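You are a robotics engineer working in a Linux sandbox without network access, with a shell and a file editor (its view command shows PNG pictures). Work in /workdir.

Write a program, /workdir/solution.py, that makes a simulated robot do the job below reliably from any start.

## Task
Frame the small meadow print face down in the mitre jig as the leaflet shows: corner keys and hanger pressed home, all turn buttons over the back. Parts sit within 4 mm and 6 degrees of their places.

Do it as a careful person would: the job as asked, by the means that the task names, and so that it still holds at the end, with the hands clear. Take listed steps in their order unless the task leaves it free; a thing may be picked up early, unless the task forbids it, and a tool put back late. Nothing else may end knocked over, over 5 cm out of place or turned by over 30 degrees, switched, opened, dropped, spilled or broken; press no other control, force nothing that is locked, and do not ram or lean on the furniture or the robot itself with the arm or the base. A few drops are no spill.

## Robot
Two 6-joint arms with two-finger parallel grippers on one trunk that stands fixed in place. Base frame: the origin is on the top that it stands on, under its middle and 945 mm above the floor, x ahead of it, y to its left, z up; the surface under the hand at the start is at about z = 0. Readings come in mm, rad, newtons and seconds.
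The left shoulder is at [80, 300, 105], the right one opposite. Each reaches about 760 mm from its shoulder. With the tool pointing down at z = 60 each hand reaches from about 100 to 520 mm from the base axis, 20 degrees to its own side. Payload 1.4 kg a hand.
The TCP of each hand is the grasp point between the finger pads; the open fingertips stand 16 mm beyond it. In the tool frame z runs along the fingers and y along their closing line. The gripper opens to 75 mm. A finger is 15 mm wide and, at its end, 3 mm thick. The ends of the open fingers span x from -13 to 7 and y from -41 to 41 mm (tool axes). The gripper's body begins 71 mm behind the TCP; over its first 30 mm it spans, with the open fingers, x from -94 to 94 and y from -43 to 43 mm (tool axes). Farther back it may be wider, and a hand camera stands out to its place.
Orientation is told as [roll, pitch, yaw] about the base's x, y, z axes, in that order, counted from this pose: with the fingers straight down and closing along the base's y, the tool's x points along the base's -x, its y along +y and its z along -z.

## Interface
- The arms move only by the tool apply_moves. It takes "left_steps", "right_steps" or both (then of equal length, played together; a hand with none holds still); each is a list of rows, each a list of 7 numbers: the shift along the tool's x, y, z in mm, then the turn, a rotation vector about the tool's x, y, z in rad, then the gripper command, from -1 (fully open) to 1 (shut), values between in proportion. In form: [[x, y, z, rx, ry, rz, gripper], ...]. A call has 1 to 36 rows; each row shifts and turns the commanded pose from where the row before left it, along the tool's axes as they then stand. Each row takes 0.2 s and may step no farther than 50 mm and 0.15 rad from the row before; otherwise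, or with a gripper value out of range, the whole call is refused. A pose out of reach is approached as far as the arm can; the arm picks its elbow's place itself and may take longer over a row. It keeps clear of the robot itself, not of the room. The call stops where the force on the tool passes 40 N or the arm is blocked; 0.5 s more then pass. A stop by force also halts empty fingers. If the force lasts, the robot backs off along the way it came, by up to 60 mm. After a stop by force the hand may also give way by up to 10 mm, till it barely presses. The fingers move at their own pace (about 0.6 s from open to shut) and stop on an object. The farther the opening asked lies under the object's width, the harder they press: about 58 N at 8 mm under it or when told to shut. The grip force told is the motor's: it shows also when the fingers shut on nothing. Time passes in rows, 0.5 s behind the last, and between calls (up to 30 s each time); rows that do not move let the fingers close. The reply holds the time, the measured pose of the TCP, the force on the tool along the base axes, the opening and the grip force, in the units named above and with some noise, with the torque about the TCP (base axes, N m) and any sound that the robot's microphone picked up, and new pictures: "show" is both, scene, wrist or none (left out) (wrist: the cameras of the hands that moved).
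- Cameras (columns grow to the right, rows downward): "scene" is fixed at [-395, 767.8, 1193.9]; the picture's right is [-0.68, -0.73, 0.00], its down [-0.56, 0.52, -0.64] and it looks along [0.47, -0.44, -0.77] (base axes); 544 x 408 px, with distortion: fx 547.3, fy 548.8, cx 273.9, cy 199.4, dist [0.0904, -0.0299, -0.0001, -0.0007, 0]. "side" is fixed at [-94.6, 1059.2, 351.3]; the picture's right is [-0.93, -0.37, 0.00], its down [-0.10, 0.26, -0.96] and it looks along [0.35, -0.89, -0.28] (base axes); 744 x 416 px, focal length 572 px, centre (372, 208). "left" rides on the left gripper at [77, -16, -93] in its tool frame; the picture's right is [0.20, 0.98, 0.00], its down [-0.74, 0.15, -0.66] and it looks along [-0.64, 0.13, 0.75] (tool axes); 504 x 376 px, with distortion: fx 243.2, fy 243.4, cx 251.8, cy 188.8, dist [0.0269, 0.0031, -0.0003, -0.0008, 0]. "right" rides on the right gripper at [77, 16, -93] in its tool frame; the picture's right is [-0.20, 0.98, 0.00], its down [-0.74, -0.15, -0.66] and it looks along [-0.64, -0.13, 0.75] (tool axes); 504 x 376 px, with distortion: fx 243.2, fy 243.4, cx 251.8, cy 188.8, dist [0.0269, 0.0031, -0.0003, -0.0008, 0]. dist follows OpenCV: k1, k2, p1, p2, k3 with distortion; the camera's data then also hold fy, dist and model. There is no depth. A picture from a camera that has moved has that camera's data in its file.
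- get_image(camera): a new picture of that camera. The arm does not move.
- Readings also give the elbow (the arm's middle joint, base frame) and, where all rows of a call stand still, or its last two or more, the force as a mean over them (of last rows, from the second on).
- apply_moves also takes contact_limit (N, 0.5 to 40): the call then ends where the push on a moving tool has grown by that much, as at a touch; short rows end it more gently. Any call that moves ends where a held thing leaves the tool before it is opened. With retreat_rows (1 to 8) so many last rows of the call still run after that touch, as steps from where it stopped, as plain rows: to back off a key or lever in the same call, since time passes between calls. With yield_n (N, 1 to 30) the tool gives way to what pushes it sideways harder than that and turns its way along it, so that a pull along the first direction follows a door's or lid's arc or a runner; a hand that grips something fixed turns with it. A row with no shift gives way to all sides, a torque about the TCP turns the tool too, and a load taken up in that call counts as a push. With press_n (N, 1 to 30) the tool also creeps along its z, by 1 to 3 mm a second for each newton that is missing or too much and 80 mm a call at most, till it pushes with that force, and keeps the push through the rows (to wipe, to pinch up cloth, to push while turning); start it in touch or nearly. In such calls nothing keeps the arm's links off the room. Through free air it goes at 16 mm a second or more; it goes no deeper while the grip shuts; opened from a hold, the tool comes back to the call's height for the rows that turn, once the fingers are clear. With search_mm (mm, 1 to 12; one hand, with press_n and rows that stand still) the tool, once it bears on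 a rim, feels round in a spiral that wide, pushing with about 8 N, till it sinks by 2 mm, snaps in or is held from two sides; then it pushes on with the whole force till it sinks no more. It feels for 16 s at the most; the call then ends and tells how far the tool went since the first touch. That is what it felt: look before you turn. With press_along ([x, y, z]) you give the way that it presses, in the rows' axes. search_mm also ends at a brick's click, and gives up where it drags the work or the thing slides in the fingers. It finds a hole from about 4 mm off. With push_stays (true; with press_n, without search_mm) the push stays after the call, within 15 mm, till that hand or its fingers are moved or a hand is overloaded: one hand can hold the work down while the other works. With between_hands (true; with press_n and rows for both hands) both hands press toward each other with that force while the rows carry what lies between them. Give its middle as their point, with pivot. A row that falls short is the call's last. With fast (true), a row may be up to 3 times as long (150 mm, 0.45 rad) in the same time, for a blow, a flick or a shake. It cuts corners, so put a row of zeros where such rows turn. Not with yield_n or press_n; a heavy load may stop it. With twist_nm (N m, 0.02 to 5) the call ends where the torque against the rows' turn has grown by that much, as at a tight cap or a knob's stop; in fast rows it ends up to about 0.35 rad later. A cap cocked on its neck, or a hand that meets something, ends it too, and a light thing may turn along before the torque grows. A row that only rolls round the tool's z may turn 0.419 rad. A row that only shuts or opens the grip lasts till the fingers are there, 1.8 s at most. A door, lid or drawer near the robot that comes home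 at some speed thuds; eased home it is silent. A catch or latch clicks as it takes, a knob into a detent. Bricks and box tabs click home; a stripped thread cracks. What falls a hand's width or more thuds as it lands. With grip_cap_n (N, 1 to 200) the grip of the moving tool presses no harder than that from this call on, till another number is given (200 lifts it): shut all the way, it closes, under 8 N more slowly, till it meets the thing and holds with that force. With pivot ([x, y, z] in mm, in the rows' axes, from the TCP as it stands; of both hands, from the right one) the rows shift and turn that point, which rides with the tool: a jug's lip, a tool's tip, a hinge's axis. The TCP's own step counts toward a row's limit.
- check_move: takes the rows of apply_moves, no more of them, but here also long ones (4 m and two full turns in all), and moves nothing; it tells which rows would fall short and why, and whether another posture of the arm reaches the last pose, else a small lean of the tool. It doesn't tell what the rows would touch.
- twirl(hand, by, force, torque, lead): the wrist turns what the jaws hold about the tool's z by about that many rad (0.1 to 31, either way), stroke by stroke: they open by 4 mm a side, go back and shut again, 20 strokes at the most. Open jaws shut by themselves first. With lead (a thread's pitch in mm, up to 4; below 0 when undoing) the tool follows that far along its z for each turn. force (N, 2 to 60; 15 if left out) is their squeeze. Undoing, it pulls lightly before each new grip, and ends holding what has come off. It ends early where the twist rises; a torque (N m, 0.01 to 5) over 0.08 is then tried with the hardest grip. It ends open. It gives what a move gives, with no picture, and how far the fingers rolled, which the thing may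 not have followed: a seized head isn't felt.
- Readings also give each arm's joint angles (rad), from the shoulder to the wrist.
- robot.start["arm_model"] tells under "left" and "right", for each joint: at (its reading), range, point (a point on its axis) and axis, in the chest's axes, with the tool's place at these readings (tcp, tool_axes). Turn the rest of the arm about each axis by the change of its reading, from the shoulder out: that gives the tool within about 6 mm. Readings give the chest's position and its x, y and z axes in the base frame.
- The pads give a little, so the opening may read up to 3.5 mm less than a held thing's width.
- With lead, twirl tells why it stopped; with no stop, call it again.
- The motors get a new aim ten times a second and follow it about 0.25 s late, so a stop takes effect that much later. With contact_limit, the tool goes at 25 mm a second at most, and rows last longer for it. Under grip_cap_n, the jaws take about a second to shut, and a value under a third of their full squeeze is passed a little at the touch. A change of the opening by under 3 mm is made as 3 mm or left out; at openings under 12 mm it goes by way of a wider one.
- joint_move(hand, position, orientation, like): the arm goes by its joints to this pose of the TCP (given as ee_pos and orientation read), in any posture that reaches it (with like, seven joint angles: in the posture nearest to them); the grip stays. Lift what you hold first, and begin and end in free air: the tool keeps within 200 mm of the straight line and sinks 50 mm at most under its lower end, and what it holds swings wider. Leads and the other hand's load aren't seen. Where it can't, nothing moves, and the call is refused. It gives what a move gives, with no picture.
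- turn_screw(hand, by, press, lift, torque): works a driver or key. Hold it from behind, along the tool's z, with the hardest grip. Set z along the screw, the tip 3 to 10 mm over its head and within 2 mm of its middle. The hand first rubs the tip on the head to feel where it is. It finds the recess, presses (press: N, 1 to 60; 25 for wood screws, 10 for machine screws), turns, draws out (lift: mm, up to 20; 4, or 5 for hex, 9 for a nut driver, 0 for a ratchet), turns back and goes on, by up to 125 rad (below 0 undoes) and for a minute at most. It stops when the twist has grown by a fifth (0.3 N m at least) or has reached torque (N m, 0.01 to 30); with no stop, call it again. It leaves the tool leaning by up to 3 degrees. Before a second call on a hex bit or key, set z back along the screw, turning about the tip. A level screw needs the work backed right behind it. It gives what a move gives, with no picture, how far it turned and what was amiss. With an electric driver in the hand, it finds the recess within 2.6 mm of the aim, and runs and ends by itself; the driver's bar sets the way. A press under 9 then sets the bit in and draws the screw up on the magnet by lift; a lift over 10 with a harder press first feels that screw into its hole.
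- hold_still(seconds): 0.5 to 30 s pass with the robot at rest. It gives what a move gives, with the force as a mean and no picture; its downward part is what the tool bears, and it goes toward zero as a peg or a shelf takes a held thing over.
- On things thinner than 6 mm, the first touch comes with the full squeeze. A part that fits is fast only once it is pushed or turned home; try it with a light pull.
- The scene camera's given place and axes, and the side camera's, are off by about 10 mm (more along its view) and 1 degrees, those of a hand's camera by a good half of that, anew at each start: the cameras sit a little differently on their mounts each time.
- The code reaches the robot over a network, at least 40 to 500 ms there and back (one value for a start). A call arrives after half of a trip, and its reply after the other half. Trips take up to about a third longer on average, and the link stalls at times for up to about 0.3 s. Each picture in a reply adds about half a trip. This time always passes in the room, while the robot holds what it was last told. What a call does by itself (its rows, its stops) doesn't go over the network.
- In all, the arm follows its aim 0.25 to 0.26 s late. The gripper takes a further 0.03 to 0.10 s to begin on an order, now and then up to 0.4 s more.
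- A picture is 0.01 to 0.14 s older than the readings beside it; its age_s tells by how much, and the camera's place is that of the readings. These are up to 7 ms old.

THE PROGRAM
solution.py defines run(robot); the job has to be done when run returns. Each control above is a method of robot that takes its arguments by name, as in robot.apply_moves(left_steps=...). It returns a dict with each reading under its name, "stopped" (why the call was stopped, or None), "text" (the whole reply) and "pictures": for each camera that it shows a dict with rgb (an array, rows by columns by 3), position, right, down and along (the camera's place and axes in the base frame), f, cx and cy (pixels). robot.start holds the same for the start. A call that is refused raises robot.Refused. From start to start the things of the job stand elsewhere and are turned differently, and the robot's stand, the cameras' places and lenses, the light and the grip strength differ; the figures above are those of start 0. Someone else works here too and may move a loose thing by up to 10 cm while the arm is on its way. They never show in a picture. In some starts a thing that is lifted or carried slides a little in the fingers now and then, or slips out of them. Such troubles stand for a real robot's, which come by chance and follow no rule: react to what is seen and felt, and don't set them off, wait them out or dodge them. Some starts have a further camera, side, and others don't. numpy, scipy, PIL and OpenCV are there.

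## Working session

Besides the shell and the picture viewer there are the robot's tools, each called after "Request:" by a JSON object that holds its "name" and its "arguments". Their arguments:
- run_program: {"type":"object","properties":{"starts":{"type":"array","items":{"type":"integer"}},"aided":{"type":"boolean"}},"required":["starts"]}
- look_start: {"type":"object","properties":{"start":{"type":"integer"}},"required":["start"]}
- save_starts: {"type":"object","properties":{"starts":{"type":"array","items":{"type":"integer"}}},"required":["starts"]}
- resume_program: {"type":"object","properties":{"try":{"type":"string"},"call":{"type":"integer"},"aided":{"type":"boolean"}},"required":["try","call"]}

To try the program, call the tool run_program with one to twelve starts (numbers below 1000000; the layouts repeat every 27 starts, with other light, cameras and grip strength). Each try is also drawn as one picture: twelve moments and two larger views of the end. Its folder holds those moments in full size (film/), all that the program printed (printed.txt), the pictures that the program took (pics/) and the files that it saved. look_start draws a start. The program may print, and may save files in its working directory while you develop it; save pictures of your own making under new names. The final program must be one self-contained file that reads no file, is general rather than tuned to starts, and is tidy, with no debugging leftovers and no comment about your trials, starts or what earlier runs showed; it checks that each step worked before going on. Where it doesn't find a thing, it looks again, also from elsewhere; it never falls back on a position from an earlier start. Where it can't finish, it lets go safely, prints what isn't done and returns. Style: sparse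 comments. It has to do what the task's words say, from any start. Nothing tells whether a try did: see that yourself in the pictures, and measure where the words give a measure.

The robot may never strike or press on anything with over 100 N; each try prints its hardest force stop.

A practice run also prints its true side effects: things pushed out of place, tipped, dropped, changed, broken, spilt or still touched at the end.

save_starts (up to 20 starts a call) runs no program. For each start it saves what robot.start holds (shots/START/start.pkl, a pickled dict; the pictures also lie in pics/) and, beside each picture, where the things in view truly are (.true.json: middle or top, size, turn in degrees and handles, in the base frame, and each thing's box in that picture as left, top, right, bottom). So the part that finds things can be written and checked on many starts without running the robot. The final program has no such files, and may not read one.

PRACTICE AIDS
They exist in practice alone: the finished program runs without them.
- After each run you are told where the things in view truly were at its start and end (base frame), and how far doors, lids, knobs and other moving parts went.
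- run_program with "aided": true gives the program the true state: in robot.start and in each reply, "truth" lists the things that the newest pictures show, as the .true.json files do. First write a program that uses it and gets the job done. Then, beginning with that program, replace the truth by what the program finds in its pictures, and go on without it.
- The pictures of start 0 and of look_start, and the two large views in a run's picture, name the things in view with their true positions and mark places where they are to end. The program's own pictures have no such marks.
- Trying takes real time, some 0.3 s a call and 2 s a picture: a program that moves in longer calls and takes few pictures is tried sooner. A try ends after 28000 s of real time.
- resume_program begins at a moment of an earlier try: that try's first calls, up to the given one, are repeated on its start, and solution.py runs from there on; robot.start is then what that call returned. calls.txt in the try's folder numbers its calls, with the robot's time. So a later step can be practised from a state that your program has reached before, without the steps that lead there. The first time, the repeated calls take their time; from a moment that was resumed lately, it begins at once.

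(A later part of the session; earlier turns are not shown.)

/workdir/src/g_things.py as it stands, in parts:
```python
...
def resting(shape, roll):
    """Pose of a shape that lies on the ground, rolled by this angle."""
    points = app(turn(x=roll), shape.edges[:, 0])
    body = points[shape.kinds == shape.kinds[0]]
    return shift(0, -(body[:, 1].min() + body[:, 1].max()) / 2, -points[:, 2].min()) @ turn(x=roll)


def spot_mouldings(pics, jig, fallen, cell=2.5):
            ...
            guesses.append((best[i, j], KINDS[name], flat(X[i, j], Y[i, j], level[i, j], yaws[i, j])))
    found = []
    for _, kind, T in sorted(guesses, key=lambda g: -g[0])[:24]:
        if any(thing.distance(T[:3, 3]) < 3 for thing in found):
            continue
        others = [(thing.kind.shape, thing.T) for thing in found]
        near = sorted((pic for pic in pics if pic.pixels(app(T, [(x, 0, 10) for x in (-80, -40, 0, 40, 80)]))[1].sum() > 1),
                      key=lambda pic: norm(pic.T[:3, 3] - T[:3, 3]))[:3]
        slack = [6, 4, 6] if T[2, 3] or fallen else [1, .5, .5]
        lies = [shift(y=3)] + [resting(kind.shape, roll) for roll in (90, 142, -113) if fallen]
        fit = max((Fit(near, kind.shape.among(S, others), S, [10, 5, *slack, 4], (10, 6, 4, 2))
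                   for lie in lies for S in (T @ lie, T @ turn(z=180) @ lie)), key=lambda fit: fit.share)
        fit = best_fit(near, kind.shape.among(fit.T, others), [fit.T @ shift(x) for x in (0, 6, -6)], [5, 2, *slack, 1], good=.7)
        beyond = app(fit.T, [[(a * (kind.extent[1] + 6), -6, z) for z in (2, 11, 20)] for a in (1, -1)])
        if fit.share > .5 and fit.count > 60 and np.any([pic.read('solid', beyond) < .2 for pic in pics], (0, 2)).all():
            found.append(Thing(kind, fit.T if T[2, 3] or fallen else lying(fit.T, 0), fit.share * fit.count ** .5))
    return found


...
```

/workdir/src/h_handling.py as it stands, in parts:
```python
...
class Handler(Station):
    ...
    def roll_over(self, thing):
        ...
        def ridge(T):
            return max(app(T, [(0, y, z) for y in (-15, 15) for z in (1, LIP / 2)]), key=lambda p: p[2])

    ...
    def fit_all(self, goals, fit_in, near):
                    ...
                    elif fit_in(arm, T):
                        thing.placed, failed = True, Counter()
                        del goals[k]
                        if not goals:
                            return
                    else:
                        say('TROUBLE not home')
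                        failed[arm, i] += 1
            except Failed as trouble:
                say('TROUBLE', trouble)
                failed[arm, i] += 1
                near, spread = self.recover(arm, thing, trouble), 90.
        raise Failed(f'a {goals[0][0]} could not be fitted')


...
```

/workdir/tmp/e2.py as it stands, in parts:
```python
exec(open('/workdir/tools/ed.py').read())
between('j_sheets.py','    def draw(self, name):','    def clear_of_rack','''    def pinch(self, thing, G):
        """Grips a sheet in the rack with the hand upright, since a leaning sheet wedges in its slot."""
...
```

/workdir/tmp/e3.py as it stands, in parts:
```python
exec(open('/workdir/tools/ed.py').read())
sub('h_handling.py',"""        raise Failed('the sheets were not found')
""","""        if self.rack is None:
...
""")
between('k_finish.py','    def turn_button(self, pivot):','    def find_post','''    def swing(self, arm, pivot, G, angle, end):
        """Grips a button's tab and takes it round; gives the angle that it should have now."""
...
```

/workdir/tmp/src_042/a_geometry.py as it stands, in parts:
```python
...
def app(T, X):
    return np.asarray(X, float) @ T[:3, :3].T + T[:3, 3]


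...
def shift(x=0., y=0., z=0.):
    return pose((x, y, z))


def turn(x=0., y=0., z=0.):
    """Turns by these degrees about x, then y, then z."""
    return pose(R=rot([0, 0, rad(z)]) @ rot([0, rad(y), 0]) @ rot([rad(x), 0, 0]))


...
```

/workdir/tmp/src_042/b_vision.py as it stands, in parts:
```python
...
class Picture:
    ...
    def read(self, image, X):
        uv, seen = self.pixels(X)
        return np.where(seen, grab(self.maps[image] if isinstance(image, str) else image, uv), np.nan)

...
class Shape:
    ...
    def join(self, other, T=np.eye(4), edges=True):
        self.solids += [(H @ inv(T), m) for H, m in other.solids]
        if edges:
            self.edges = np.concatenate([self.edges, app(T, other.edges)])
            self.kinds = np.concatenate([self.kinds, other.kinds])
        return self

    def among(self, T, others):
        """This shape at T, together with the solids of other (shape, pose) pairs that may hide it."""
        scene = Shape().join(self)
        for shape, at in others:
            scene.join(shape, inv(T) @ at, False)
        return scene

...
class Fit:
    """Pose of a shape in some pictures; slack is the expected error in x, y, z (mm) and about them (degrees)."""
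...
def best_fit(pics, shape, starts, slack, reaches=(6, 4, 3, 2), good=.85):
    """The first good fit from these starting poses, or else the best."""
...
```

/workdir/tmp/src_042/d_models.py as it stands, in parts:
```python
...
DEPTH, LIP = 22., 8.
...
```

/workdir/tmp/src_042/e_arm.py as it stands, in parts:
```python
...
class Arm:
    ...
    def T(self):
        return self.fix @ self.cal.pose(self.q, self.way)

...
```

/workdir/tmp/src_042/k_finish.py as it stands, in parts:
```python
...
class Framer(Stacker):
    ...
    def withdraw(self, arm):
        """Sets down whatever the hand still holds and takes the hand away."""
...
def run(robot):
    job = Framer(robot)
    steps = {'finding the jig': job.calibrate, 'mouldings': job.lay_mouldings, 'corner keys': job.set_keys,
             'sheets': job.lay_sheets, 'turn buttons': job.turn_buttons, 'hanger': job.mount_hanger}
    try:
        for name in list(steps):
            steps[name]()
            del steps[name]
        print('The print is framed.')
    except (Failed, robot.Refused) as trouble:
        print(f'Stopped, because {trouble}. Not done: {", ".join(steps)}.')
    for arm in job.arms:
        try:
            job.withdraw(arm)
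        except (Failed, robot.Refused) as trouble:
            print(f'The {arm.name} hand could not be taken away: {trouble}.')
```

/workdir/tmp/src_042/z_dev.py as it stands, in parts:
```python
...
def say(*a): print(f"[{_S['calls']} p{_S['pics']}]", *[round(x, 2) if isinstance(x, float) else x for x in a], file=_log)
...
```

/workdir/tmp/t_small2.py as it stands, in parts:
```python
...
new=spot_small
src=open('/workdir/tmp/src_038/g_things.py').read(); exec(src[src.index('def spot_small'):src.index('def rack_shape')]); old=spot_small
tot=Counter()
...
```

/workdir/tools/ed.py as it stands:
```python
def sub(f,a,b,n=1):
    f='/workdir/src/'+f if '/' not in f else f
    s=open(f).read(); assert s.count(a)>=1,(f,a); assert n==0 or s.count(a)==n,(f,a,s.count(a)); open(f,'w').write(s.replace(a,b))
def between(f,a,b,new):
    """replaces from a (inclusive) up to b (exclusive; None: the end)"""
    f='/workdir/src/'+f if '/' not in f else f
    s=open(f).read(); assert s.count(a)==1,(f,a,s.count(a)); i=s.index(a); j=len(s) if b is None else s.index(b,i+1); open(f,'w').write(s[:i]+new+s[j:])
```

View /workdir/tmp/a.png

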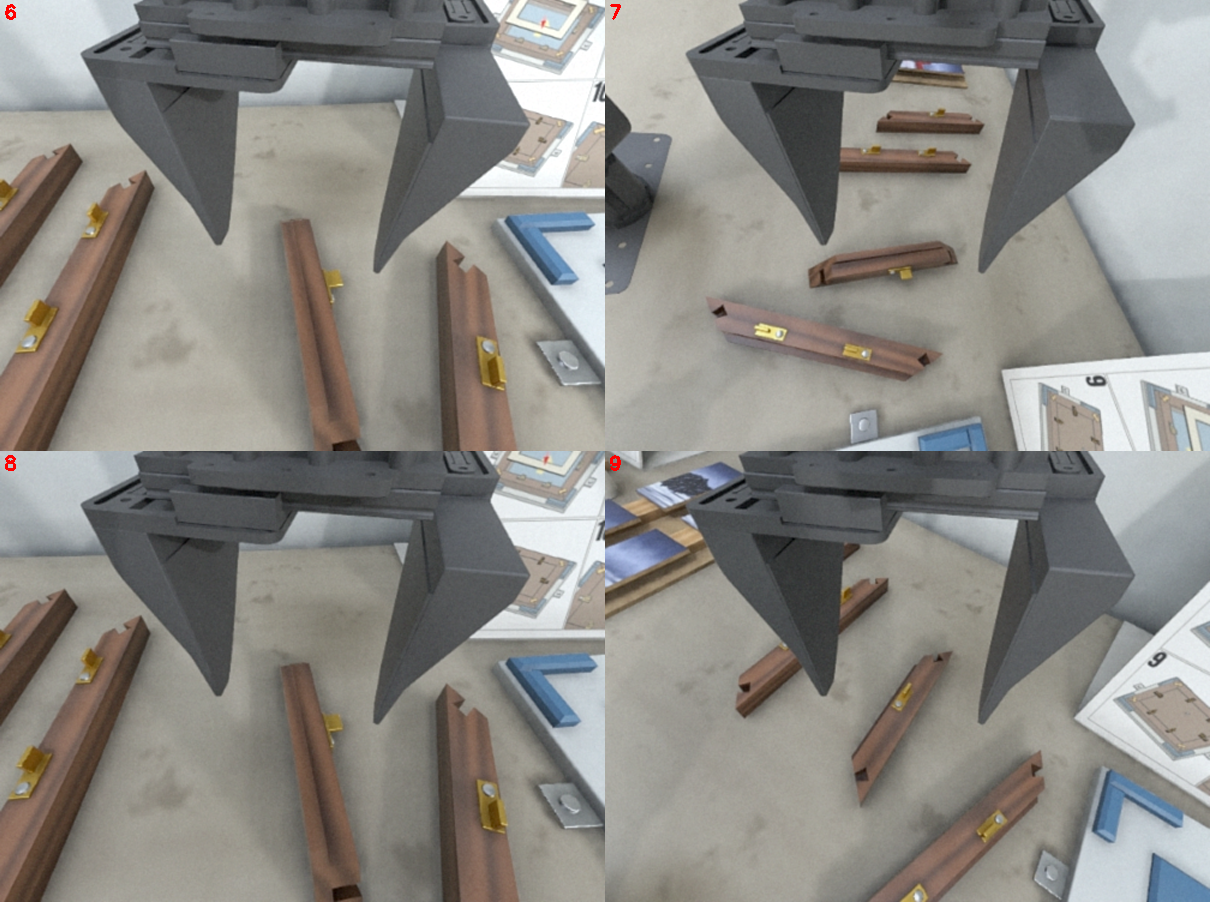

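```bash
cd /workdir && python - <<'E'
exec(open('tools/ed.py').read())
between('g_things.py',"        slack = [6, 4, 6] if T[2, 3] or fallen","        beyond = app(","""        lies = [shift(y=3)] + [resting(kind.shape, roll) for roll in (90, 142, -113) if fallen]
        for slack in [[1, .5, .5]] * (T[2, 3] == 0) + [[6, 4, 6]] * (T[2, 3] > 0 or fallen):
            fit = max((Fit(near, kind.shape.among(S, others), S, [10, 5, *slack, 4], (10, 6, 4, 2))
                       for lie in lies for S in (T @ lie, T @ turn(z=180) @ lie)), key=lambda fit: fit.share)
            fit = best_fit(near, kind.shape.among(fit.T, others), [fit.T @ shift(x) for x in (0, 6, -6)], [5, 2, *slack, 1], good=.7)
            if fit.share > .62:
                break
""")
sub('g_things.py',"[[1, .5, .5]] * (T[2, 3] == 0) + [[6, 4, 6]] * (T[2, 3] > 0 or fallen)","[(6, 4, 6)] if T[2, 3] else [(1, .5, .5), (6, 4, 6)][:1 + fallen]")
sub('h_handling.py',"[(0, y, z) for y in (-15, 15) for z in (1, LIP / 2)]","[(0, -15, 6), (0, 15, 6)]")
sub('j_sheets.py',"""            except Failed as trouble:
                if arm.load:
                    raise
                say('TROUBLE', trouble)
""","""            except Failed as trouble:
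                if arm.load and not isinstance(trouble, Slipped):
                    raise
                say('TROUBLE', trouble)
                arm.load, self.racked[name] = None, thing
""")
between('k_finish.py',"    try:\n        for name in list(steps):",None,"""    try:
        for name in list(steps):
            steps[name]()
            del steps[name]
        print('The print is framed.')
    except Exception as trouble:
        print(f'Stopped: {trouble}. Not done: {", ".join(steps)}.')
    for arm in job.arms:
        try:
            job.withdraw(arm)
        except Exception as trouble:
            print(f'The {arm.name} hand could not be taken away: {trouble}.')
""")
E
./build.sh dev/full.py; cat tmp/t_mock.py | head -40; grep -B8 -A3 "cannot reach" runs/042_start65/log.txt | cut -c1-160; grep -B12 -A12 "hanger is not where" runs/042_start32/log.txt | cut -c1-160
```

```text
2254 solution.py
src=open('/workdir/tmp/t_plan.py').read().split("if __name__")[0]; exec(src)
import traceback
_S={'calls':0}
j=setup(2); P=loadpics('024_start2')
j.robot.r['pictures']={'left':P[36].data,'right':P[53].data}; j.calibrated=True
for a in j.arms: a.aim_known=True; a.park(); a.look()
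for t in j.named(*LENGTHS): j.forget(t)
for name,slot in SIDES.values(): t=Thing(KINDS[name],None); j.put(t,j.jig@slot); t.placed=True
def attempt(f,*a):
    try: print(f.__name__,f(*a))
    except Failed as e: print(f.__name__,'Failed',e)
goal=j.jig@CORNERS[0]@shift(z=16)
k,thing,((arm,i),T,last)=j.next_carry([('key',goal)],Counter())
attempt(j.pick,arm,thing,i)
arm.load,arm.hold=thing,inv(thing.kind.grasps[i][1]); arm.gap=20; arm.lift(60)
attempt(j.carry,arm,T); attempt(j.press_key,arm,T)
print(arm.load, j.robot.n)
arm.load=thing; arm.gap=20; print(j.recover(arm,thing,Failed('x')), thing.T[:3,3])
attempt(j.search,{'key':5},np.array([300,-300,0.]))
thing=j.named('hanger')[0]; goal=j.jig@shift(POST_AT,0,DEPTH)
k,thing,((arm,i),T,last)=j.next_carry([('hanger',goal)],Counter())
arm.load,arm.hold=thing,inv(thing.kind.grasps[i][1]); arm.gap=18
attempt(j.carry,arm,T); attempt(j.press_hanger,arm,T)
for a in j.arms: attempt(j.withdraw,a)
[830 p119] anchor 0.0 0 [0. 0. 0. 0. 0. 0.]
[830 p119] refit 0.97 104 [ 0.34 -0.56  1.6   0.02 -0.12 -1.09]
[834 p120] anchor 0.0 0 [0. 0. 0. 0. 0. 0.]
[834 p120] refit 0.95 108 [-0.09 -0.29  1.12  0.11 -0.01 -0.37]
[838 p120] grip 15.7 [ 0.6   1.22 -2.25 -1.01  0.03 -0.72]
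[844 p121] anchor 0.96 66 [ 0.21 -0.35  0.05 -0.01  0.01 -0.08]
[844 p121] hold 0.8 86 [-0.36 -0.4  -1.07  0.03 -0.06  8.53]
[844 p121] post 1.0 32 [ 0.62 -1.68  0.    0.    0.    0.  ]
[844 p121] TROUBLE the right arm cannot reach
[847 p122] anchor 0.71 60 [ 0.18 -0.06 -0.14  0.01 -0.01  0.05]
[847 p122] hold 0.72 76 [-0.2  -0.09 -0.34  0.02  0.1  -0.33]
[848 p122] offset [-0.73 -1.15  1.79  0.01 -0.04 -0.03] [-0.4  0.   1.7]
[915 p129] dipped [0.02 0.13 0.  ] -2.26 [ 0.69 19.44  1.98 -2.28 -0.1  -1.73] [ 0.3 -0.3  0.1]
[916 p129] offset [ 0.44  0.21  1.18  0.05 -0.07 -0.03] [3.3 1.2 2. ]
[916 p129] offset [ 0.44  0.21  1.18  0.05 -0.07 -0.03] [3.3 1.2 2. ]
[917 p129] push 12.0 [4.5 2.8 5.3] [318.95 -84.97  31.85] False
[918 p129] push 22.58 [ 4.8  2.5 10.9] [318.96 -84.88  31.18] False
[919 p129] push 28.5 [ 3.5  2.2 13.6] [319.04 -84.79  30.8 ] False
[920 p129] push 32.17 [ 2.9  0.1 14.9] [319.01 -84.53  30.9 ] False
[921 p129] push 35.17 [ 3.1  1.2 15.9] [318.85 -84.2   30.7 ] False
[922 p129] push 38.17 [ 3.1  0.7 18.3] [318.97 -84.    30.42] False
[928 p130] anchor 0.44 26 [-0.67  0.5  -0.17 -0.01  0.01  0.07]
[931 p131] anchor 1.0 9 [-0.45  0.47  0.39  0.03  0.03 -0.01]
[931 p131] refit 0.43 94 [  3.69  -2.12  -4.5   -6.2  -14.37  -1.26]
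[931 p131] TROUBLE the hanger is not where it was put
[934 p132] plan hanger [341.3 -91.6  34. ] 5.15 right 15 [321.82 -84.66  34.  ] -0.14 True
[938 p133] anchor 0.95 75 [ 0.01  0.86 -0.25  0.04 -0.02  0.01]
[938 p133] refit 0.88 91 [-1.68 -0.64  0.33 -0.06 -0.46 -3.91]
[942 p134] anchor 0.97 75 [ 0.48 -0.11  0.06  0.01  0.   -0.03]
[942 p134] refit 0.85 84 [-1.16  0.98  2.62  0.08 -1.67  1.02]
[946 p134] grip 16.0 [ 0.51 -1.06  0.65 -0.08 -0.15  0.28]
[950 p135] anchor 0.94 31 [-0.25  0.    0.06  0.    0.   -0.03]
[950 p135] hold 0.92 44 [-1.42 -0.31 -0.59  0.02 -0.04  2.83]
[950 p135] post 1.0 32 [-0.09 -1.98  0.    0.    0.    0.  ]
[952 p135] offset [-0.58 -1.17 -1.18 -0.15  0.28  0.33] [-1.2  1.1  1. ]
[954 p136] anchor 0.94 46 [-0.05  0.18 -0.01 -0.01  0.01  0.06]
[954 p136] hold 0.94 44 [-0.09 -0.05 -0.08  0.    0.06  0.48]
```

Request:
{"name": "run_program", "arguments": {"starts": [84,90,93,94,100,106,51,75,83,107], "aided": true}}

```text
start 84: the program ran to its end; ended at 1735 s after 986 calls; force stops 0; side effects: none; picture: runs/046_start84/film.png
truly, at the start (base frame, mm): long walnut moulding middle [334.0, 416.0, 11.0], turned -10.0 degrees; short walnut moulding middle [303.0, 492.0, 11.0], turned 3.0 degrees; long walnut moulding middle [348.0, 594.0, 11.0], turned -27.0 degrees; short walnut moulding middle [252.0, 339.0, 11.0], turned -178.0 degrees; acrylic glazing middle [436.0, -223.0, 70.0], turned 0.0 degrees; window mount middle [436.0, -295.0, 70.0], turned 0.0 degrees; small meadow print middle [436.0, -187.0, 70.0], turned 0.0 degrees; foam filler sheet middle [436.0, -260.0, 70.0], turned 0.0 degrees; hardboard back middle [435.0, -334.0, 70.0], turned 0.0 degrees; dovetail key middle [383.0, -390.0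, 8.0], turned -86.0 degrees; dovetail key middle [333.0, -74.0, 8.0], turned -151.0 degrees; dovetail key middle [196.0, -358.0, 8.0], turned -151.0 degrees; dovetail key middle [404.0, -50.0, 8.0], turned 144.0 degrees; press-on hanger middle [152.0, -269.0, 5.0], turned -74.0 degrees; second turn button middle [383.0, 409.0, 26.0], turned to 0.0 degrees (shut 0.0, open 110.0); first turn button middle [305.0, 423.0, 26.0], turned to 0.0 degrees (shut 0.0, open 110.0)
truly, at the end (base frame, mm): long walnut moulding middle [226.0, 115.0, 23.0], turned -90.0 degrees; short walnut moulding middle [300.0, 15.0, 23.0], turned 0.0 degrees; long walnut moulding middle [374.0, 115.0, 23.0], turned 90.0 degrees; short walnut moulding middle [301.0, 215.0, 23.0], turned 180.0 degrees; acrylic glazing middle [300.0, 114.0, 21.0], turned -90.0 degrees; window mount middle [300.0, 114.0, 23.0], turned -90.0 degrees; small meadow print middle [301.0, 116.0, 25.0], turned -90.0 degrees; foam filler sheet middle [301.0, 114.0, 28.0], turned -90.0 degrees; hardboard back middle [298.0, 116.0, 35.0], turned -90.0 degrees; dovetail key middle [225.0, 15.0, 28.0], turned 1.0 degrees; dovetail key middle [375.0, 215.0, 28.0], turned 1.0 degrees; dovetail key middle [374.0, 15.0, 28.0], turned -91.0 degrees; dovetail key middle [225.0, 215.0, 28.0], turned -90.0 degrees; press-on hanger middle [330.0, 116.0, 38.0], turned -90.0 degrees; sixth turn button middle [300.0, 202.0, 38.0], turned to 90.2 degrees (shut 0.0, open 110.0); first turn button middle [238.0, 154.0, 38.0], turned to 89.5 degrees (shut 0.0, open 110.0)
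truly, parts that move: second turn button turns from 0 (shut) to 110 (open) degrees: 0 at the start, 0 to 89.4 on the way, 89.4 at the end; first turn button turns from 0 (shut) to 110 (open) degrees: 0 at the start, 0 to 89.5 on the way, 89.5 at the end; sixth turn button turns from 0 (shut) to 110 (open) degrees: 0 at the start, 0 to 90.2 on the way, 90.2 at the end; third turn button turns from 0 (shut) to 110 (open) degrees: 0 at the start, 0 to 89.4 on the way, 89.4 at the end; fifth turn button turns from 0 (shut) to 110 (open) degrees: 0 at the start, 0 to 89.8 on the way, 89.8 at the end; fourth turn button turns from 0 (shut) to 110 (open) degrees: 0 at the start, 0 to 89.9 on the way, 89.9 at the end
DONE

start 90: the program ran to its end; ended at 1879 s after 951 calls; force stops 0; side effects: none; picture: runs/046_start90/film.png
truly, at the start (base frame, mm): long walnut moulding middle [207.0, 97.0, 11.0], turned 31.0 degrees; short walnut moulding middle [402.0, 296.0, 11.0], turned -4.0 degrees; long walnut moulding middle [255.0, 370.0, 11.0], turned 3.0 degrees; short walnut moulding middle [341.0, 237.0, 11.0], turned 4.0 degrees; acrylic glazing middle [464.0, -381.0, 70.0], turned -6.0 degrees; window mount middle [457.0, -453.0, 70.0], turned -6.0 degrees; small meadow print middle [468.0, -345.0, 70.0], turned -6.0 degrees; foam filler sheet middle [460.0, -418.0, 70.0], turned -6.0 degrees; hardboard back middle [453.0, -492.0, 70.0], turned -6.0 degrees; dovetail key middle [297.0, -327.0, 8.0], turned 172.0 degrees; dovetail key middle [174.0, -485.0, 8.0], turned -26.0 degrees; dovetail key middle [465.0, -578.0, 8.0], turned -8.0 degrees; dovetail key middle [405.0, -568.0, 8.0], turned -24.0 degrees; press-on hanger middle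 [326.0, -463.0, 5.0], turned 49.0 degrees; third turn button middle [413.0, 297.0, 26.0], turned to 0.0 degrees (shut 0.0, open 110.0); sixth turn button middle [351.0, 239.0, 26.0], turned to 0.0 degrees (shut 0.0, open 110.0)
truly, at the end (base frame, mm): long walnut moulding middle [374.0, -86.0, 23.0], turned 90.0 degrees; short walnut moulding middle [301.0, 14.0, 23.0], turned 180.0 degrees; long walnut moulding middle [226.0, -85.0, 23.0], turned -90.0 degrees; short walnut moulding middle [299.0, -185.0, 23.0], turned 0.0 degrees; acrylic glazing middle [301.0, -84.0, 21.0], turned -90.0 degrees; window mount middle [299.0, -87.0, 23.0], turned -90.0 degrees; small meadow print middle [299.0, -86.0, 25.0], turned -90.0 degrees; foam filler sheet middle [299.0, -86.0, 28.0], turned -90.0 degrees; hardboard back middle [300.0, -86.0, 35.0], turned -90.0 degrees; dovetail key middle [374.0, -186.0, 28.0], turned 91.0 degrees; dovetail key middle [375.0, 15.0, 28.0], turned -1.0 degrees; dovetail key middle [225.0, -185.0, 28.0], turned -180.0 degrees; dovetail key middle [225.0, 15.0, 28.0], turned 88.0 degrees; press-on hanger middle [331.0, -86.0, 38.0], turned -89.0 degrees; wave print middle [293.0, 585.0, 21.0], turned -90.0 degrees; bow print middle [293.0, 675.0, 21.0], turned -90.0 degrees
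truly, parts that move: third turn button turns from 0 (shut) to 110 (open) degrees: 0 at the start, 0 to 89.6 on the way, 89.6 at the end; sixth turn button turns from 0 (shut) to 110 (open) degrees: 0 at the start, 0 to 89.2 on the way, 89.2 at the end; fourth turn button turns from 0 (shut) to 110 (open) degrees: 0 at the start, 0 to 89.7 on the way, 89.7 at the end; fifth turn button turns from 0 (shut) to 110 (open) degrees: 0 at the start, 0 to 89.5 on the way, 89.5 at the end; second turn button turns from 0 (shut) to 110 (open) degrees: 0 at the start, 0 to 90.1 on the way, 90.1 at the end; first turn button turns from 0 (shut) to 110 (open) degrees: 0 at the start, 0 to 89.6 on the way, 89.6 at the end
DONE

start 93: the program ran to its end; ended at 1771 s after 980 calls; force stops 0; side effects: none; picture: runs/046_start93/film.png
truly, at the start (base frame, mm): long walnut moulding middle [290.0, 338.0, 11.0], turned -28.0 degrees; short walnut moulding middle [306.0, 507.0, 11.0], turned -11.0 degrees; long walnut moulding middle [285.0, 640.0, 11.0], turned 22.0 degrees; short walnut moulding middle [353.0, 443.0, 11.0], turned 0.0 degrees; acrylic glazing middle [477.0, -178.0, 70.0], turned 6.0 degrees; window mount middle [484.0, -249.0, 70.0], turned 6.0 degrees; small meadow print middle [473.0, -142.0, 70.0], turned 6.0 degrees; foam filler sheet middle [480.0, -215.0, 70.0], turned 6.0 degrees; hardboard back middle [488.0, -288.0, 70.0], turned 6.0 degrees; dovetail key middle [189.0, -208.0, 8.0], turned -101.0 degrees; dovetail key middle [330.0, -305.0, 8.0], turned -51.0 degrees; dovetail key middle [406.0, -355.0, 8.0], turned -124.0 degrees; dovetail key middle [223.0, -384.0, 8.0], turned -88.0 degrees; press-on hanger middle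 [243.0, -39.0, 5.0], turned 1.0 degrees; second turn button middle [335.0, 316.0, 26.0], turned to 0.0 degrees (shut 0.0, open 110.0); first turn button middle [265.0, 353.0, 26.0], turned to 0.0 degrees (shut 0.0, open 110.0)
truly, at the end (base frame, mm): long walnut moulding middle [374.0, 114.0, 23.0], turned 90.0 degrees; short walnut moulding middle [300.0, 15.0, 23.0], turned 0.0 degrees; long walnut moulding middle [226.0, 114.0, 23.0], turned -90.0 degrees; short walnut moulding middle [300.0, 214.0, 23.0], turned -180.0 degrees; small meadow print middle [299.0, 113.0, 25.0], turned -90.0 degrees; foam filler sheet middle [300.0, 113.0, 28.0], turned -90.0 degrees; hardboard back middle [302.0, 115.0, 35.0], turned -90.0 degrees; dovetail key middle [374.0, 215.0, 28.0], turned 1.0 degrees; dovetail key middle [225.0, 15.0, 28.0], turned 0.0 degrees; dovetail key middle [225.0, 214.0, 28.0], turned 90.0 degrees; dovetail key middle [375.0, 14.0, 28.0], turned -92.0 degrees; press-on hanger middle [333.0, 115.0, 38.0], turned -91.0 degrees; sixth turn button middle [300.0, 202.0, 38.0], turned to 89.7 degrees (shut 0.0, open 110.0); fourth turn button middle [238.0, 154.0, 38.0], turned to 89.2 degrees (shut 0.0, open 110.0); second turn button middle [362.0, 154.0, 38.0], turned to 89.6 degrees (shut 0.0, open 110.0); fifth turn button middle [238.0, 75.0, 38.0], turned to 89.4 degrees (shut 0.0, open 110.0)
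truly, parts that move: second turn button turns from 0 (shut) to 110 (open) degrees: 0 at the start, 0 to 89.6 on the way, 89.6 at the end; first turn button turns from 0 (shut) to 110 (open) degrees: 0 at the start, 0 to 89.8 on the way, 89.8 at the end; sixth turn button turns from 0 (shut) to 110 (open) degrees: 0 at the start, 0 to 89.7 on the way, 89.7 at the end; third turn button turns from 0 (shut) to 110 (open) degrees: 0 at the start, 0 to 89.8 on the way, 89.8 at the end; fourth turn button turns from 0 (shut) to 110 (open) degrees: 0 at the start, 0 to 89.2 on the way, 89.2 at the end; fifth turn button turns from 0 (shut) to 110 (open) degrees: 0 at the start, 0 to 89.4 on the way, 89.4 at the end
DONE

start 94: the program ran to its end; ended at 2247 s after 1033 calls; force stops 0; side effects: none; picture: runs/046_start94/film.png
truly, at the start (base frame, mm): long walnut moulding middle [254.0, 106.0, 11.0], turned 7.0 degrees; short walnut moulding middle [300.0, 301.0, 11.0], turned 8.0 degrees; long walnut moulding middle [311.0, 363.0, 11.0], turned 0.0 degrees; short walnut moulding middle [322.0, 185.0, 11.0], turned 7.0 degrees; acrylic glazing middle [427.0, -398.0, 70.0], turned -5.0 degrees; window mount middle [421.0, -469.0, 70.0], turned -5.0 degrees; small meadow print middle [431.0, -360.0, 70.0], turned -5.0 degrees; foam filler sheet middle [424.0, -435.0, 70.0], turned -5.0 degrees; hardboard back middle [417.0, -509.0, 70.0], turned -5.0 degrees; dovetail key middle [176.0, -436.0, 8.0], turned 22.0 degrees; dovetail key middle [237.0, -352.0, 8.0], turned 72.0 degrees; dovetail key middle [459.0, -588.0, 8.0], turned -123.0 degrees; press-on hanger middle [356.0, -278.0, 5.0], turned 109.0 degrees; fifth turn button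 middle [361.0, 365.0, 26.0], turned to 0.0 degrees (shut 0.0, open 110.0); third turn button middle [310.0, 304.0, 26.0], turned to 0.0 degrees (shut 0.0, open 110.0); sixth turn button middle [332.0, 188.0, 26.0], turned to 0.0 degrees (shut 0.0, open 110.0)
truly, at the end (base frame, mm): long walnut moulding middle [374.0, -86.0, 23.0], turned 90.0 degrees; short walnut moulding middle [300.0, -185.0, 23.0], turned 0.0 degrees; long walnut moulding middle [226.0, -86.0, 23.0], turned -90.0 degrees; short walnut moulding middle [301.0, 14.0, 23.0], turned 180.0 degrees; acrylic glazing middle [301.0, -84.0, 21.0], turned -90.0 degrees; window mount middle [301.0, -86.0, 23.0], turned -90.0 degrees; small meadow print middle [300.0, -86.0, 25.0], turned -91.0 degrees; foam filler sheet middle [299.0, -87.0, 28.0], turned -90.0 degrees; hardboard back middle [301.0, -84.0, 35.0], turned -90.0 degrees; dovetail key middle [375.0, 15.0, 28.0], turned 180.0 degrees; dovetail key middle [374.0, -186.0, 28.0], turned -91.0 degrees; dovetail key middle [225.0, -185.0, 28.0], turned 0.0 degrees; dovetail key middle [226.0, 14.0, 28.0], turned 91.0 degrees; press-on hanger middle [332.0, -84.0, 38.0], turned -90.0 degrees; wave print middle [293.0, 585.0, 21.0], turned -90.0 degrees; slotted sheet holder middle [424.0, -435.0, 13.0], turned -95.0 degrees
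truly, parts that move: fifth turn button turns from 0 (shut) to 110 (open) degrees: 0 at the start, 0 to 90.1 on the way, 90.1 at the end; third turn button turns from 0 (shut) to 110 (open) degrees: 0 at the start, 0 to 89.4 on the way, 89.4 at the end; sixth turn button turns from 0 (shut) to 110 (open) degrees: 0 at the start, 0 to 89.7 on the way, 89.7 at the end; fourth turn button turns from 0 (shut) to 110 (open) degrees: 0 at the start, 0 to 90.5 on the way, 90.5 at the end; first turn button turns from 0 (shut) to 110 (open) degrees: 0 at the start, 0 to 89.5 on the way, 89.5 at the end; second turn button turns from 0 (shut) to 110 (open) degrees: 0 at the start, 0 to 89.9 on the way, 88.8 at the end
DONE

start 100: the program ran to its end; ended at 1520 s after 925 calls; force stops 0; side effects: none; picture: runs/046_start100/film.png
truly, at the start (base frame, mm): long walnut moulding middle [274.0, 126.0, 11.0], turned -17.0 degrees; short walnut moulding middle [240.0, 286.0, 11.0], turned -1.0 degrees; long walnut moulding middle [308.0, 374.0, 11.0], turned 1.0 degrees; short walnut moulding middle [490.0, 252.0, 11.0], turned -165.0 degrees; acrylic glazing middle [418.0, -399.0, 70.0], turned 12.0 degrees; window mount middle [433.0, -470.0, 70.0], turned 12.0 degrees; small meadow print middle [411.0, -364.0, 70.0], turned 12.0 degrees; foam filler sheet middle [426.0, -436.0, 70.0], turned 12.0 degrees; hardboard back middle [442.0, -508.0, 70.0], turned 12.0 degrees; dovetail key middle [229.0, -345.0, 8.0], turned 21.0 degrees; dovetail key middle [176.0, -461.0, 8.0], turned -96.0 degrees; dovetail key middle [316.0, -515.0, 8.0], turned -2.0 degrees; dovetail key middle [149.0, -122.0, 8.0], turned -5.0 degrees; press-on hanger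 middle [196.0, -503.0, 5.0], turned -79.0 degrees; fifth turn button middle [357.0, 377.0, 26.0], turned to 0.0 degrees (shut 0.0, open 110.0); sixth turn button middle [480.0, 248.0, 26.0], turned to 0.0 degrees (shut 0.0, open 110.0)
truly, at the end (base frame, mm): long walnut moulding middle [374.0, -86.0, 23.0], turned 90.0 degrees; short walnut moulding middle [300.0, -185.0, 23.0], turned 0.0 degrees; long walnut moulding middle [226.0, -85.0, 23.0], turned -90.0 degrees; short walnut moulding middle [301.0, 15.0, 23.0], turned 180.0 degrees; acrylic glazing middle [300.0, -86.0, 21.0], turned -91.0 degrees; window mount middle [299.0, -86.0, 23.0], turned -90.0 degrees; small meadow print middle [301.0, -86.0, 25.0], turned -91.0 degrees; foam filler sheet middle [299.0, -86.0, 28.0], turned -90.0 degrees; hardboard back middle [299.0, -86.0, 35.0], turned -90.0 degrees; dovetail key middle [375.0, 15.0, 28.0], turned 180.0 degrees; dovetail key middle [374.0, -186.0, 28.0], turned -90.0 degrees; dovetail key middle [225.0, -185.0, 28.0], turned 0.0 degrees; dovetail key middle [225.0, 15.0, 28.0], turned 90.0 degrees; press-on hanger middle [330.0, -86.0, 38.0], turned -90.0 degrees; wave print middle [293.0, 585.0, 21.0], turned -90.0 degrees; slotted sheet holder middle [426.0, -436.0, 13.0], turned -78.0 degrees
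truly, parts that move: fifth turn button turns from 0 (shut) to 110 (open) degrees: 0 at the start, 0 to 89.7 on the way, 89.7 at the end; sixth turn button turns from 0 (shut) to 110 (open) degrees: 0 at the start, 0 to 89.8 on the way, 89.8 at the end; fourth turn button turns from 0 (shut) to 110 (open) degrees: 0 at the start, 0 to 89.5 on the way, 89.5 at the end; third turn button turns from 0 (shut) to 110 (open) degrees: 0 at the start, 0 to 89.2 on the way, 89.2 at the end; first turn button turns from 0 (shut) to 110 (open) degrees: 0 at the start, 0 to 89.4 on the way, 89.4 at the end; second turn button turns from 0 (shut) to 110 (open) degrees: 0 at the start, 0 to 89.9 on the way, 89.9 at the end
DONE

start 106: the program ran to its end; ended at 1506 s after 934 calls; force stops 0; side effects: none; picture: runs/046_start106/film.png
truly, at the start (base frame, mm): long walnut moulding middle [286.0, 215.0, 11.0], turned 10.0 degrees; short walnut moulding middle [279.0, 320.0, 11.0], turned -4.0 degrees; long walnut moulding middle [339.0, 390.0, 11.0], turned -8.0 degrees; short walnut moulding middle [201.0, 104.0, 11.0], turned -4.0 degrees; acrylic glazing middle [471.0, -420.0, 70.0], turned -21.0 degrees; window mount middle [445.0, -487.0, 70.0], turned -21.0 degrees; small meadow print middle [484.0, -386.0, 70.0], turned -21.0 degrees; foam filler sheet middle [458.0, -455.0, 70.0], turned -21.0 degrees; hardboard back middle [431.0, -524.0, 70.0], turned -21.0 degrees; dovetail key middle [269.0, -325.0, 8.0], turned -49.0 degrees; dovetail key middle [183.0, -339.0, 8.0], turned 164.0 degrees; dovetail key middle [153.0, -224.0, 8.0], turned -49.0 degrees; press-on hanger middle [212.0, -565.0, 5.0], turned 165.0 degrees; fifth turn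 button middle [389.0, 385.0, 26.0], turned to 0.0 degrees (shut 0.0, open 110.0); second turn button middle [335.0, 226.0, 26.0], turned to 0.0 degrees (shut 0.0, open 110.0); third turn button middle [289.0, 321.0, 26.0], turned to 0.0 degrees (shut 0.0, open 110.0)
truly, at the end (base frame, mm): long walnut moulding middle [374.0, -86.0, 23.0], turned 90.0 degrees; short walnut moulding middle [301.0, 14.0, 23.0], turned 180.0 degrees; long walnut moulding middle [226.0, -85.0, 23.0], turned -90.0 degrees; short walnut moulding middle [300.0, -185.0, 23.0], turned 0.0 degrees; acrylic glazing middle [301.0, -85.0, 21.0], turned -91.0 degrees; window mount middle [300.0, -86.0, 23.0], turned -91.0 degrees; small meadow print middle [300.0, -85.0, 25.0], turned -91.0 degrees; foam filler sheet middle [299.0, -86.0, 28.0], turned -90.0 degrees; hardboard back middle [300.0, -84.0, 35.0], turned -90.0 degrees; dovetail key middle [375.0, 14.0, 28.0], turned 0.0 degrees; dovetail key middle [226.0, 15.0, 28.0], turned -89.0 degrees; dovetail key middle [226.0, -185.0, 28.0], turned 1.0 degrees; dovetail key middle [375.0, -186.0, 28.0], turned -91.0 degrees; press-on hanger middle [332.0, -84.0, 38.0], turned -89.0 degrees; wave print middle [293.0, 585.0, 21.0], turned -90.0 degrees; sixth turn button middle [300.0, -173.0, 38.0], turned to 89.2 degrees (shut 0.0, open 110.0)
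truly, parts that move: fifth turn button turns from 0 (shut) to 110 (open) degrees: 0 at the start, 0 to 90.1 on the way, 90.1 at the end; second turn button turns from 0 (shut) to 110 (open) degrees: 0 at the start, 0 to 89.6 on the way, 89.6 at the end; third turn button turns from 0 (shut) to 110 (open) degrees: 0 at the start, 0 to 89.6 on the way, 89.6 at the end; fourth turn button turns from 0 (shut) to 110 (open) degrees: 0 at the start, 0 to 89.6 on the way, 89.6 at the end; first turn button turns from 0 (shut) to 110 (open) degrees: 0 at the start, 0 to 89.3 on the way, 89.3 at the end; sixth turn button turns from 0 (shut) to 110 (open) degrees: 0 at the start, 0 to 89.2 on the way, 89.2 at the end
DONE

start 51: the program ran to its end; ended at 1637 s after 897 calls; force stops 0; side effects: none; picture: runs/046_start51/film.png
truly, at the start (base frame, mm): long walnut moulding middle [268.0, 130.0, 11.0], turned 160.0 degrees; short walnut moulding middle [342.0, 254.0, 11.0], turned -2.0 degrees; long walnut moulding middle [365.0, 361.0, 11.0], turned 0.0 degrees; short walnut moulding middle [437.0, 442.0, 11.0], turned 2.0 degrees; acrylic glazing middle [395.0, -449.0, 70.0], turned -17.0 degrees; window mount middle [374.0, -518.0, 70.0], turned -17.0 degrees; small meadow print middle [405.0, -414.0, 70.0], turned -17.0 degrees; foam filler sheet middle [384.0, -485.0, 70.0], turned -17.0 degrees; hardboard back middle [363.0, -556.0, 70.0], turned -17.0 degrees; dovetail key middle [218.0, -335.0, 8.0], turned 152.0 degrees; dovetail key middle [144.0, -484.0, 8.0], turned -156.0 degrees; dovetail key middle [253.0, -382.0, 8.0], turned 124.0 degrees; dovetail key middle [381.0, -248.0, 8.0], turned -78.0 degrees; press-on hanger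 middle [107.0, -151.0, 5.0], turned -43.0 degrees; third turn button middle [352.0, 256.0, 26.0], turned to 0.0 degrees (shut 0.0, open 110.0); fifth turn button middle [415.0, 363.0, 26.0], turned to 0.0 degrees (shut 0.0, open 110.0)
truly, at the end (base frame, mm): long walnut moulding middle [374.0, -85.0, 23.0], turned 90.0 degrees; short walnut moulding middle [300.0, -185.0, 23.0], turned 0.0 degrees; long walnut moulding middle [226.0, -86.0, 23.0], turned -90.0 degrees; short walnut moulding middle [301.0, 15.0, 23.0], turned 180.0 degrees; acrylic glazing middle [301.0, -85.0, 21.0], turned -90.0 degrees; window mount middle [301.0, -86.0, 23.0], turned -90.0 degrees; small meadow print middle [299.0, -86.0, 25.0], turned -90.0 degrees; foam filler sheet middle [300.0, -86.0, 28.0], turned -90.0 degrees; hardboard back middle [301.0, -85.0, 35.0], turned -90.0 degrees; dovetail key middle [375.0, -185.0, 28.0], turned -90.0 degrees; dovetail key middle [375.0, 15.0, 28.0], turned 0.0 degrees; dovetail key middle [225.0, -185.0, 28.0], turned 0.0 degrees; dovetail key middle [225.0, 14.0, 28.0], turned 89.0 degrees; press-on hanger middle [333.0, -85.0, 38.0], turned -88.0 degrees; wave print middle [293.0, 585.0, 21.0], turned -90.0 degrees; slotted sheet holder middle [384.0, -485.0, 13.0], turned -107.0 degrees
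truly, parts that move: third turn button turns from 0 (shut) to 110 (open) degrees: 0 at the start, 0 to 89.2 on the way, 89.2 at the end; fifth turn button turns from 0 (shut) to 110 (open) degrees: 0 at the start, 0 to 90.2 on the way, 90.2 at the end; fourth turn button turns from 0 (shut) to 110 (open) degrees: 0 at the start, 0 to 89.7 on the way, 89.7 at the end; second turn button turns from 0 (shut) to 110 (open) degrees: 0 at the start, 0 to 89.8 on the way, 89.8 at the end; first turn button turns from 0 (shut) to 110 (open) degrees: 0 at the start, 0 to 89.7 on the way, 89.7 at the end; sixth turn button turns from 0 (shut) to 110 (open) degrees: 0 at the start, 0 to 89.3 on the way, 89.3 at the end
DONE

start 75: the program ran to its end; ended at 1500 s after 866 calls; force stops 0; side effects: none; picture: runs/046_start75/film.png
truly, at the start (base frame, mm): long walnut moulding middle [205.0, 153.0, 11.0], turned -179.0 degrees; short walnut moulding middle [316.0, 332.0, 11.0], turned -13.0 degrees; long walnut moulding middle [388.0, 459.0, 11.0], turned 177.0 degrees; short walnut moulding middle [468.0, 185.0, 11.0], turned -2.0 degrees; acrylic glazing middle [488.0, -380.0, 70.0], turned -5.0 degrees; window mount middle [481.0, -452.0, 70.0], turned -5.0 degrees; small meadow print middle [491.0, -343.0, 70.0], turned -5.0 degrees; foam filler sheet middle [484.0, -417.0, 70.0], turned -5.0 degrees; hardboard back middle [478.0, -491.0, 70.0], turned -5.0 degrees; dovetail key middle [374.0, -243.0, 8.0], turned 56.0 degrees; dovetail key middle [255.0, -361.0, 8.0], turned -75.0 degrees; dovetail key middle [240.0, -514.0, 8.0], turned 109.0 degrees; dovetail key middle [270.0, -458.0, 8.0], turned -47.0 degrees; press-on hanger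 middle [147.0, -269.0, 5.0], turned -175.0 degrees; third turn button middle [326.0, 331.0, 26.0], turned to 0.0 degrees (shut 0.0, open 110.0); sixth turn button middle [478.0, 187.0, 26.0], turned to 0.0 degrees (shut 0.0, open 110.0)
truly, at the end (base frame, mm): long walnut moulding middle [374.0, -85.0, 23.0], turned 90.0 degrees; short walnut moulding middle [299.0, -185.0, 23.0], turned 0.0 degrees; long walnut moulding middle [226.0, -86.0, 23.0], turned -90.0 degrees; short walnut moulding middle [301.0, 15.0, 23.0], turned 180.0 degrees; acrylic glazing middle [301.0, -86.0, 21.0], turned -90.0 degrees; window mount middle [300.0, -86.0, 23.0], turned -90.0 degrees; small meadow print middle [301.0, -83.0, 25.0], turned -90.0 degrees; foam filler sheet middle [299.0, -86.0, 28.0], turned -90.0 degrees; hardboard back middle [300.0, -86.0, 35.0], turned -90.0 degrees; dovetail key middle [225.0, -185.0, 28.0], turned 179.0 degrees; dovetail key middle [225.0, 14.0, 28.0], turned 90.0 degrees; dovetail key middle [374.0, -185.0, 28.0], turned 90.0 degrees; dovetail key middle [375.0, 15.0, 28.0], turned 0.0 degrees; press-on hanger middle [332.0, -86.0, 38.0], turned -89.0 degrees; wave print middle [293.0, 585.0, 21.0], turned -90.0 degrees; third turn button middle [299.0, -173.0, 38.0], turned to 89.3 degrees (shut 0.0, open 110.0)
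truly, parts that move: third turn button turns from 0 (shut) to 110 (open) degrees: 0 at the start, 0 to 89.3 on the way, 89.3 at the end; sixth turn button turns from 0 (shut) to 110 (open) degrees: 0 at the start, 0 to 89.7 on the way, 89.7 at the end; fifth turn button turns from 0 (shut) to 110 (open) degrees: 0 at the start, 0 to 89.8 on the way, 89.8 at the end; first turn button turns from 0 (shut) to 110 (open) degrees: 0 at the start, 0 to 89.7 on the way, 89.7 at the end; second turn button turns from 0 (shut) to 110 (open) degrees: 0 at the start, 0 to 90 on the way, 90 at the end; fourth turn button turns from 0 (shut) to 110 (open) degrees: 0 at the start, 0 to 89.4 on the way, 89.4 at the end
DONE

start 83: the program ran to its end; ended at 1636 s after 935 calls; force stops 0; side effects: none; picture: runs/046_start83/film.png
truly, at the start (base frame, mm): long walnut moulding middle [313.0, 233.0, 11.0], turned -6.0 degrees; short walnut moulding middle [356.0, 306.0, 11.0], turned -1.0 degrees; long walnut moulding middle [399.0, 440.0, 11.0], turned -30.0 degrees; short walnut moulding middle [250.0, 127.0, 11.0], turned 10.0 degrees; acrylic glazing middle [464.0, -398.0, 70.0], turned 18.0 degrees; window mount middle [485.0, -467.0, 70.0], turned 18.0 degrees; small meadow print middle [452.0, -364.0, 70.0], turned 18.0 degrees; foam filler sheet middle [475.0, -434.0, 70.0], turned 18.0 degrees; hardboard back middle [497.0, -504.0, 70.0], turned 18.0 degrees; dovetail key middle [335.0, -472.0, 8.0], turned -69.0 degrees; dovetail key middle [248.0, -455.0, 8.0], turned 114.0 degrees; dovetail key middle [111.0, -184.0, 8.0], turned 1.0 degrees; dovetail key middle [391.0, -238.0, 8.0], turned 142.0 degrees; press-on hanger middle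 [118.0, -528.0, 5.0], turned 91.0 degrees; third turn button middle [367.0, 308.0, 26.0], turned to 0.0 degrees (shut 0.0, open 110.0); second turn button middle [362.0, 231.0, 26.0], turned to 0.0 degrees (shut 0.0, open 110.0)
truly, at the end (base frame, mm): long walnut moulding middle [226.0, -85.0, 23.0], turned -90.0 degrees; short walnut moulding middle [300.0, 15.0, 23.0], turned -180.0 degrees; long walnut moulding middle [374.0, -85.0, 23.0], turned 90.0 degrees; short walnut moulding middle [300.0, -185.0, 23.0], turned 0.0 degrees; acrylic glazing middle [300.0, -85.0, 21.0], turned -90.0 degrees; window mount middle [300.0, -86.0, 23.0], turned -90.0 degrees; small meadow print middle [300.0, -86.0, 25.0], turned -90.0 degrees; foam filler sheet middle [299.0, -86.0, 28.0], turned -90.0 degrees; hardboard back middle [300.0, -84.0, 35.0], turned -90.0 degrees; dovetail key middle [225.0, 15.0, 28.0], turned 91.0 degrees; dovetail key middle [374.0, 15.0, 28.0], turned -179.0 degrees; dovetail key middle [374.0, -185.0, 28.0], turned 89.0 degrees; dovetail key middle [225.0, -185.0, 28.0], turned 0.0 degrees; press-on hanger middle [331.0, -84.0, 38.0], turned -90.0 degrees; wave print middle [293.0, 585.0, 21.0], turned -90.0 degrees; bow print middle [293.0, 675.0, 21.0], turned -90.0 degrees
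truly, parts that move: third turn button turns from 0 (shut) to 110 (open) degrees: 0 at the start, 0 to 89.5 on the way, 89.5 at the end; second turn button turns from 0 (shut) to 110 (open) degrees: 0 at the start, 0 to 89.2 on the way, 89.2 at the end; fourth turn button turns from 0 (shut) to 110 (open) degrees: 0 at the start, 0 to 89.8 on the way, 89.8 at the end; first turn button turns from 0 (shut) to 110 (open) degrees: 0 at the start, 0 to 89.4 on the way, 89.4 at the end; sixth turn button turns from 0 (shut) to 110 (open) degrees: 0 at the start, 0 to 89.7 on the way, 89.7 at the end; fifth turn button turns from 0 (shut) to 110 (open) degrees: 0 at the start, 0 to 90.1 on the way, 90 at the end
DONE

start 107: the program ran to its end; ended at 940 s after 601 calls; force stops 0; side effects: kf mount is still touched; picture: runs/046_start107/film.png
truly, at the start (base frame, mm): long walnut moulding middle [254.0, 304.0, 11.0], turned -5.0 degrees; short walnut moulding middle [358.0, 503.0, 11.0], turned 2.0 degrees; long walnut moulding middle [366.0, 580.0, 11.0], turned -165.0 degrees; short walnut moulding middle [277.0, 401.0, 11.0], turned -7.0 degrees; acrylic glazing middle [484.0, -213.0, 70.0], turned -21.0 degrees; window mount middle [457.0, -280.0, 70.0], turned -21.0 degrees; small meadow print middle [497.0, -180.0, 70.0], turned -21.0 degrees; foam filler sheet middle [470.0, -248.0, 70.0], turned -21.0 degrees; hardboard back middle [443.0, -317.0, 70.0], turned -21.0 degrees; dovetail key middle [317.0, -222.0, 8.0], turned -32.0 degrees; dovetail key middle [175.0, -306.0, 8.0], turned -10.0 degrees; dovetail key middle [202.0, -249.0, 8.0], turned 7.0 degrees; dovetail key middle [287.0, -313.0, 8.0], turned -91.0 degrees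; press-on hanger middle [246.0, -187.0, 5.0], turned 85.0 degrees; second turn button middle [303.0, 301.0, 26.0], turned to 0.0 degrees (shut 0.0, open 110.0); sixth turn button middle [288.0, 402.0, 26.0], turned to 0.0 degrees (shut 0.0, open 110.0)
truly, at the end (base frame, mm): long walnut moulding middle [226.0, 115.0, 23.0], turned -90.0 degrees; short walnut moulding middle [300.0, 15.0, 23.0], turned 0.0 degrees; long walnut moulding middle [374.0, 115.0, 23.0], turned 90.0 degrees; short walnut moulding middle [299.0, 215.0, 23.0], turned -180.0 degrees; acrylic glazing middle [298.0, 113.0, 21.0], turned -90.0 degrees; window mount middle [284.0, 160.0, 399.0], turned -41.0 degrees; small meadow print middle [497.0, -180.0, 70.0], turned -21.0 degrees; foam filler sheet middle [470.0, -248.0, 70.0], turned -21.0 degrees; hardboard back middle [443.0, -317.0, 70.0], turned -21.0 degrees; dovetail key middle [225.0, 215.0, 28.0], turned -90.0 degrees; dovetail key middle [225.0, 15.0, 28.0], turned 0.0 degrees; dovetail key middle [375.0, 15.0, 28.0], turned -90.0 degrees; dovetail key middle [374.0, 215.0, 28.0], turned 1.0 degrees; press-on hanger middle [246.0, -187.0, 5.0], turned 85.0 degrees; third turn button middle [310.0, 17.0, 38.0], turned to 0.0 degrees (shut 0.0, open 110.0); fourth turn button middle [372.0, 86.0, 38.0], turned to 0.0 degrees (shut 0.0, open 110.0)
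truly, parts that move: second turn button turns from 0 (shut) to 110 (open) degrees: 0 at the start, 0 to 0 on the way, 0 at the end; sixth turn button turns from 0 (shut) to 110 (open) degrees: 0 at the start, 0 to 0 on the way, 0 at the end; first turn button turns from 0 (shut) to 110 (open) degrees: 0 at the start, 0 to 0 on the way, 0 at the end; fifth turn button turns from 0 (shut) to 110 (open) degrees: 0 at the start, 0 to 0 on the way, 0 at the end; third turn button turns from 0 (shut) to 110 (open) degrees: 0 at the start, 0 to 0 on the way, 0 at the end; fourth turn button turns from 0 (shut) to 110 (open) degrees: 0 at the start, 0 to 0 on the way, 0 at the end
<run_path>.Failed: the left arm cannot reach
```

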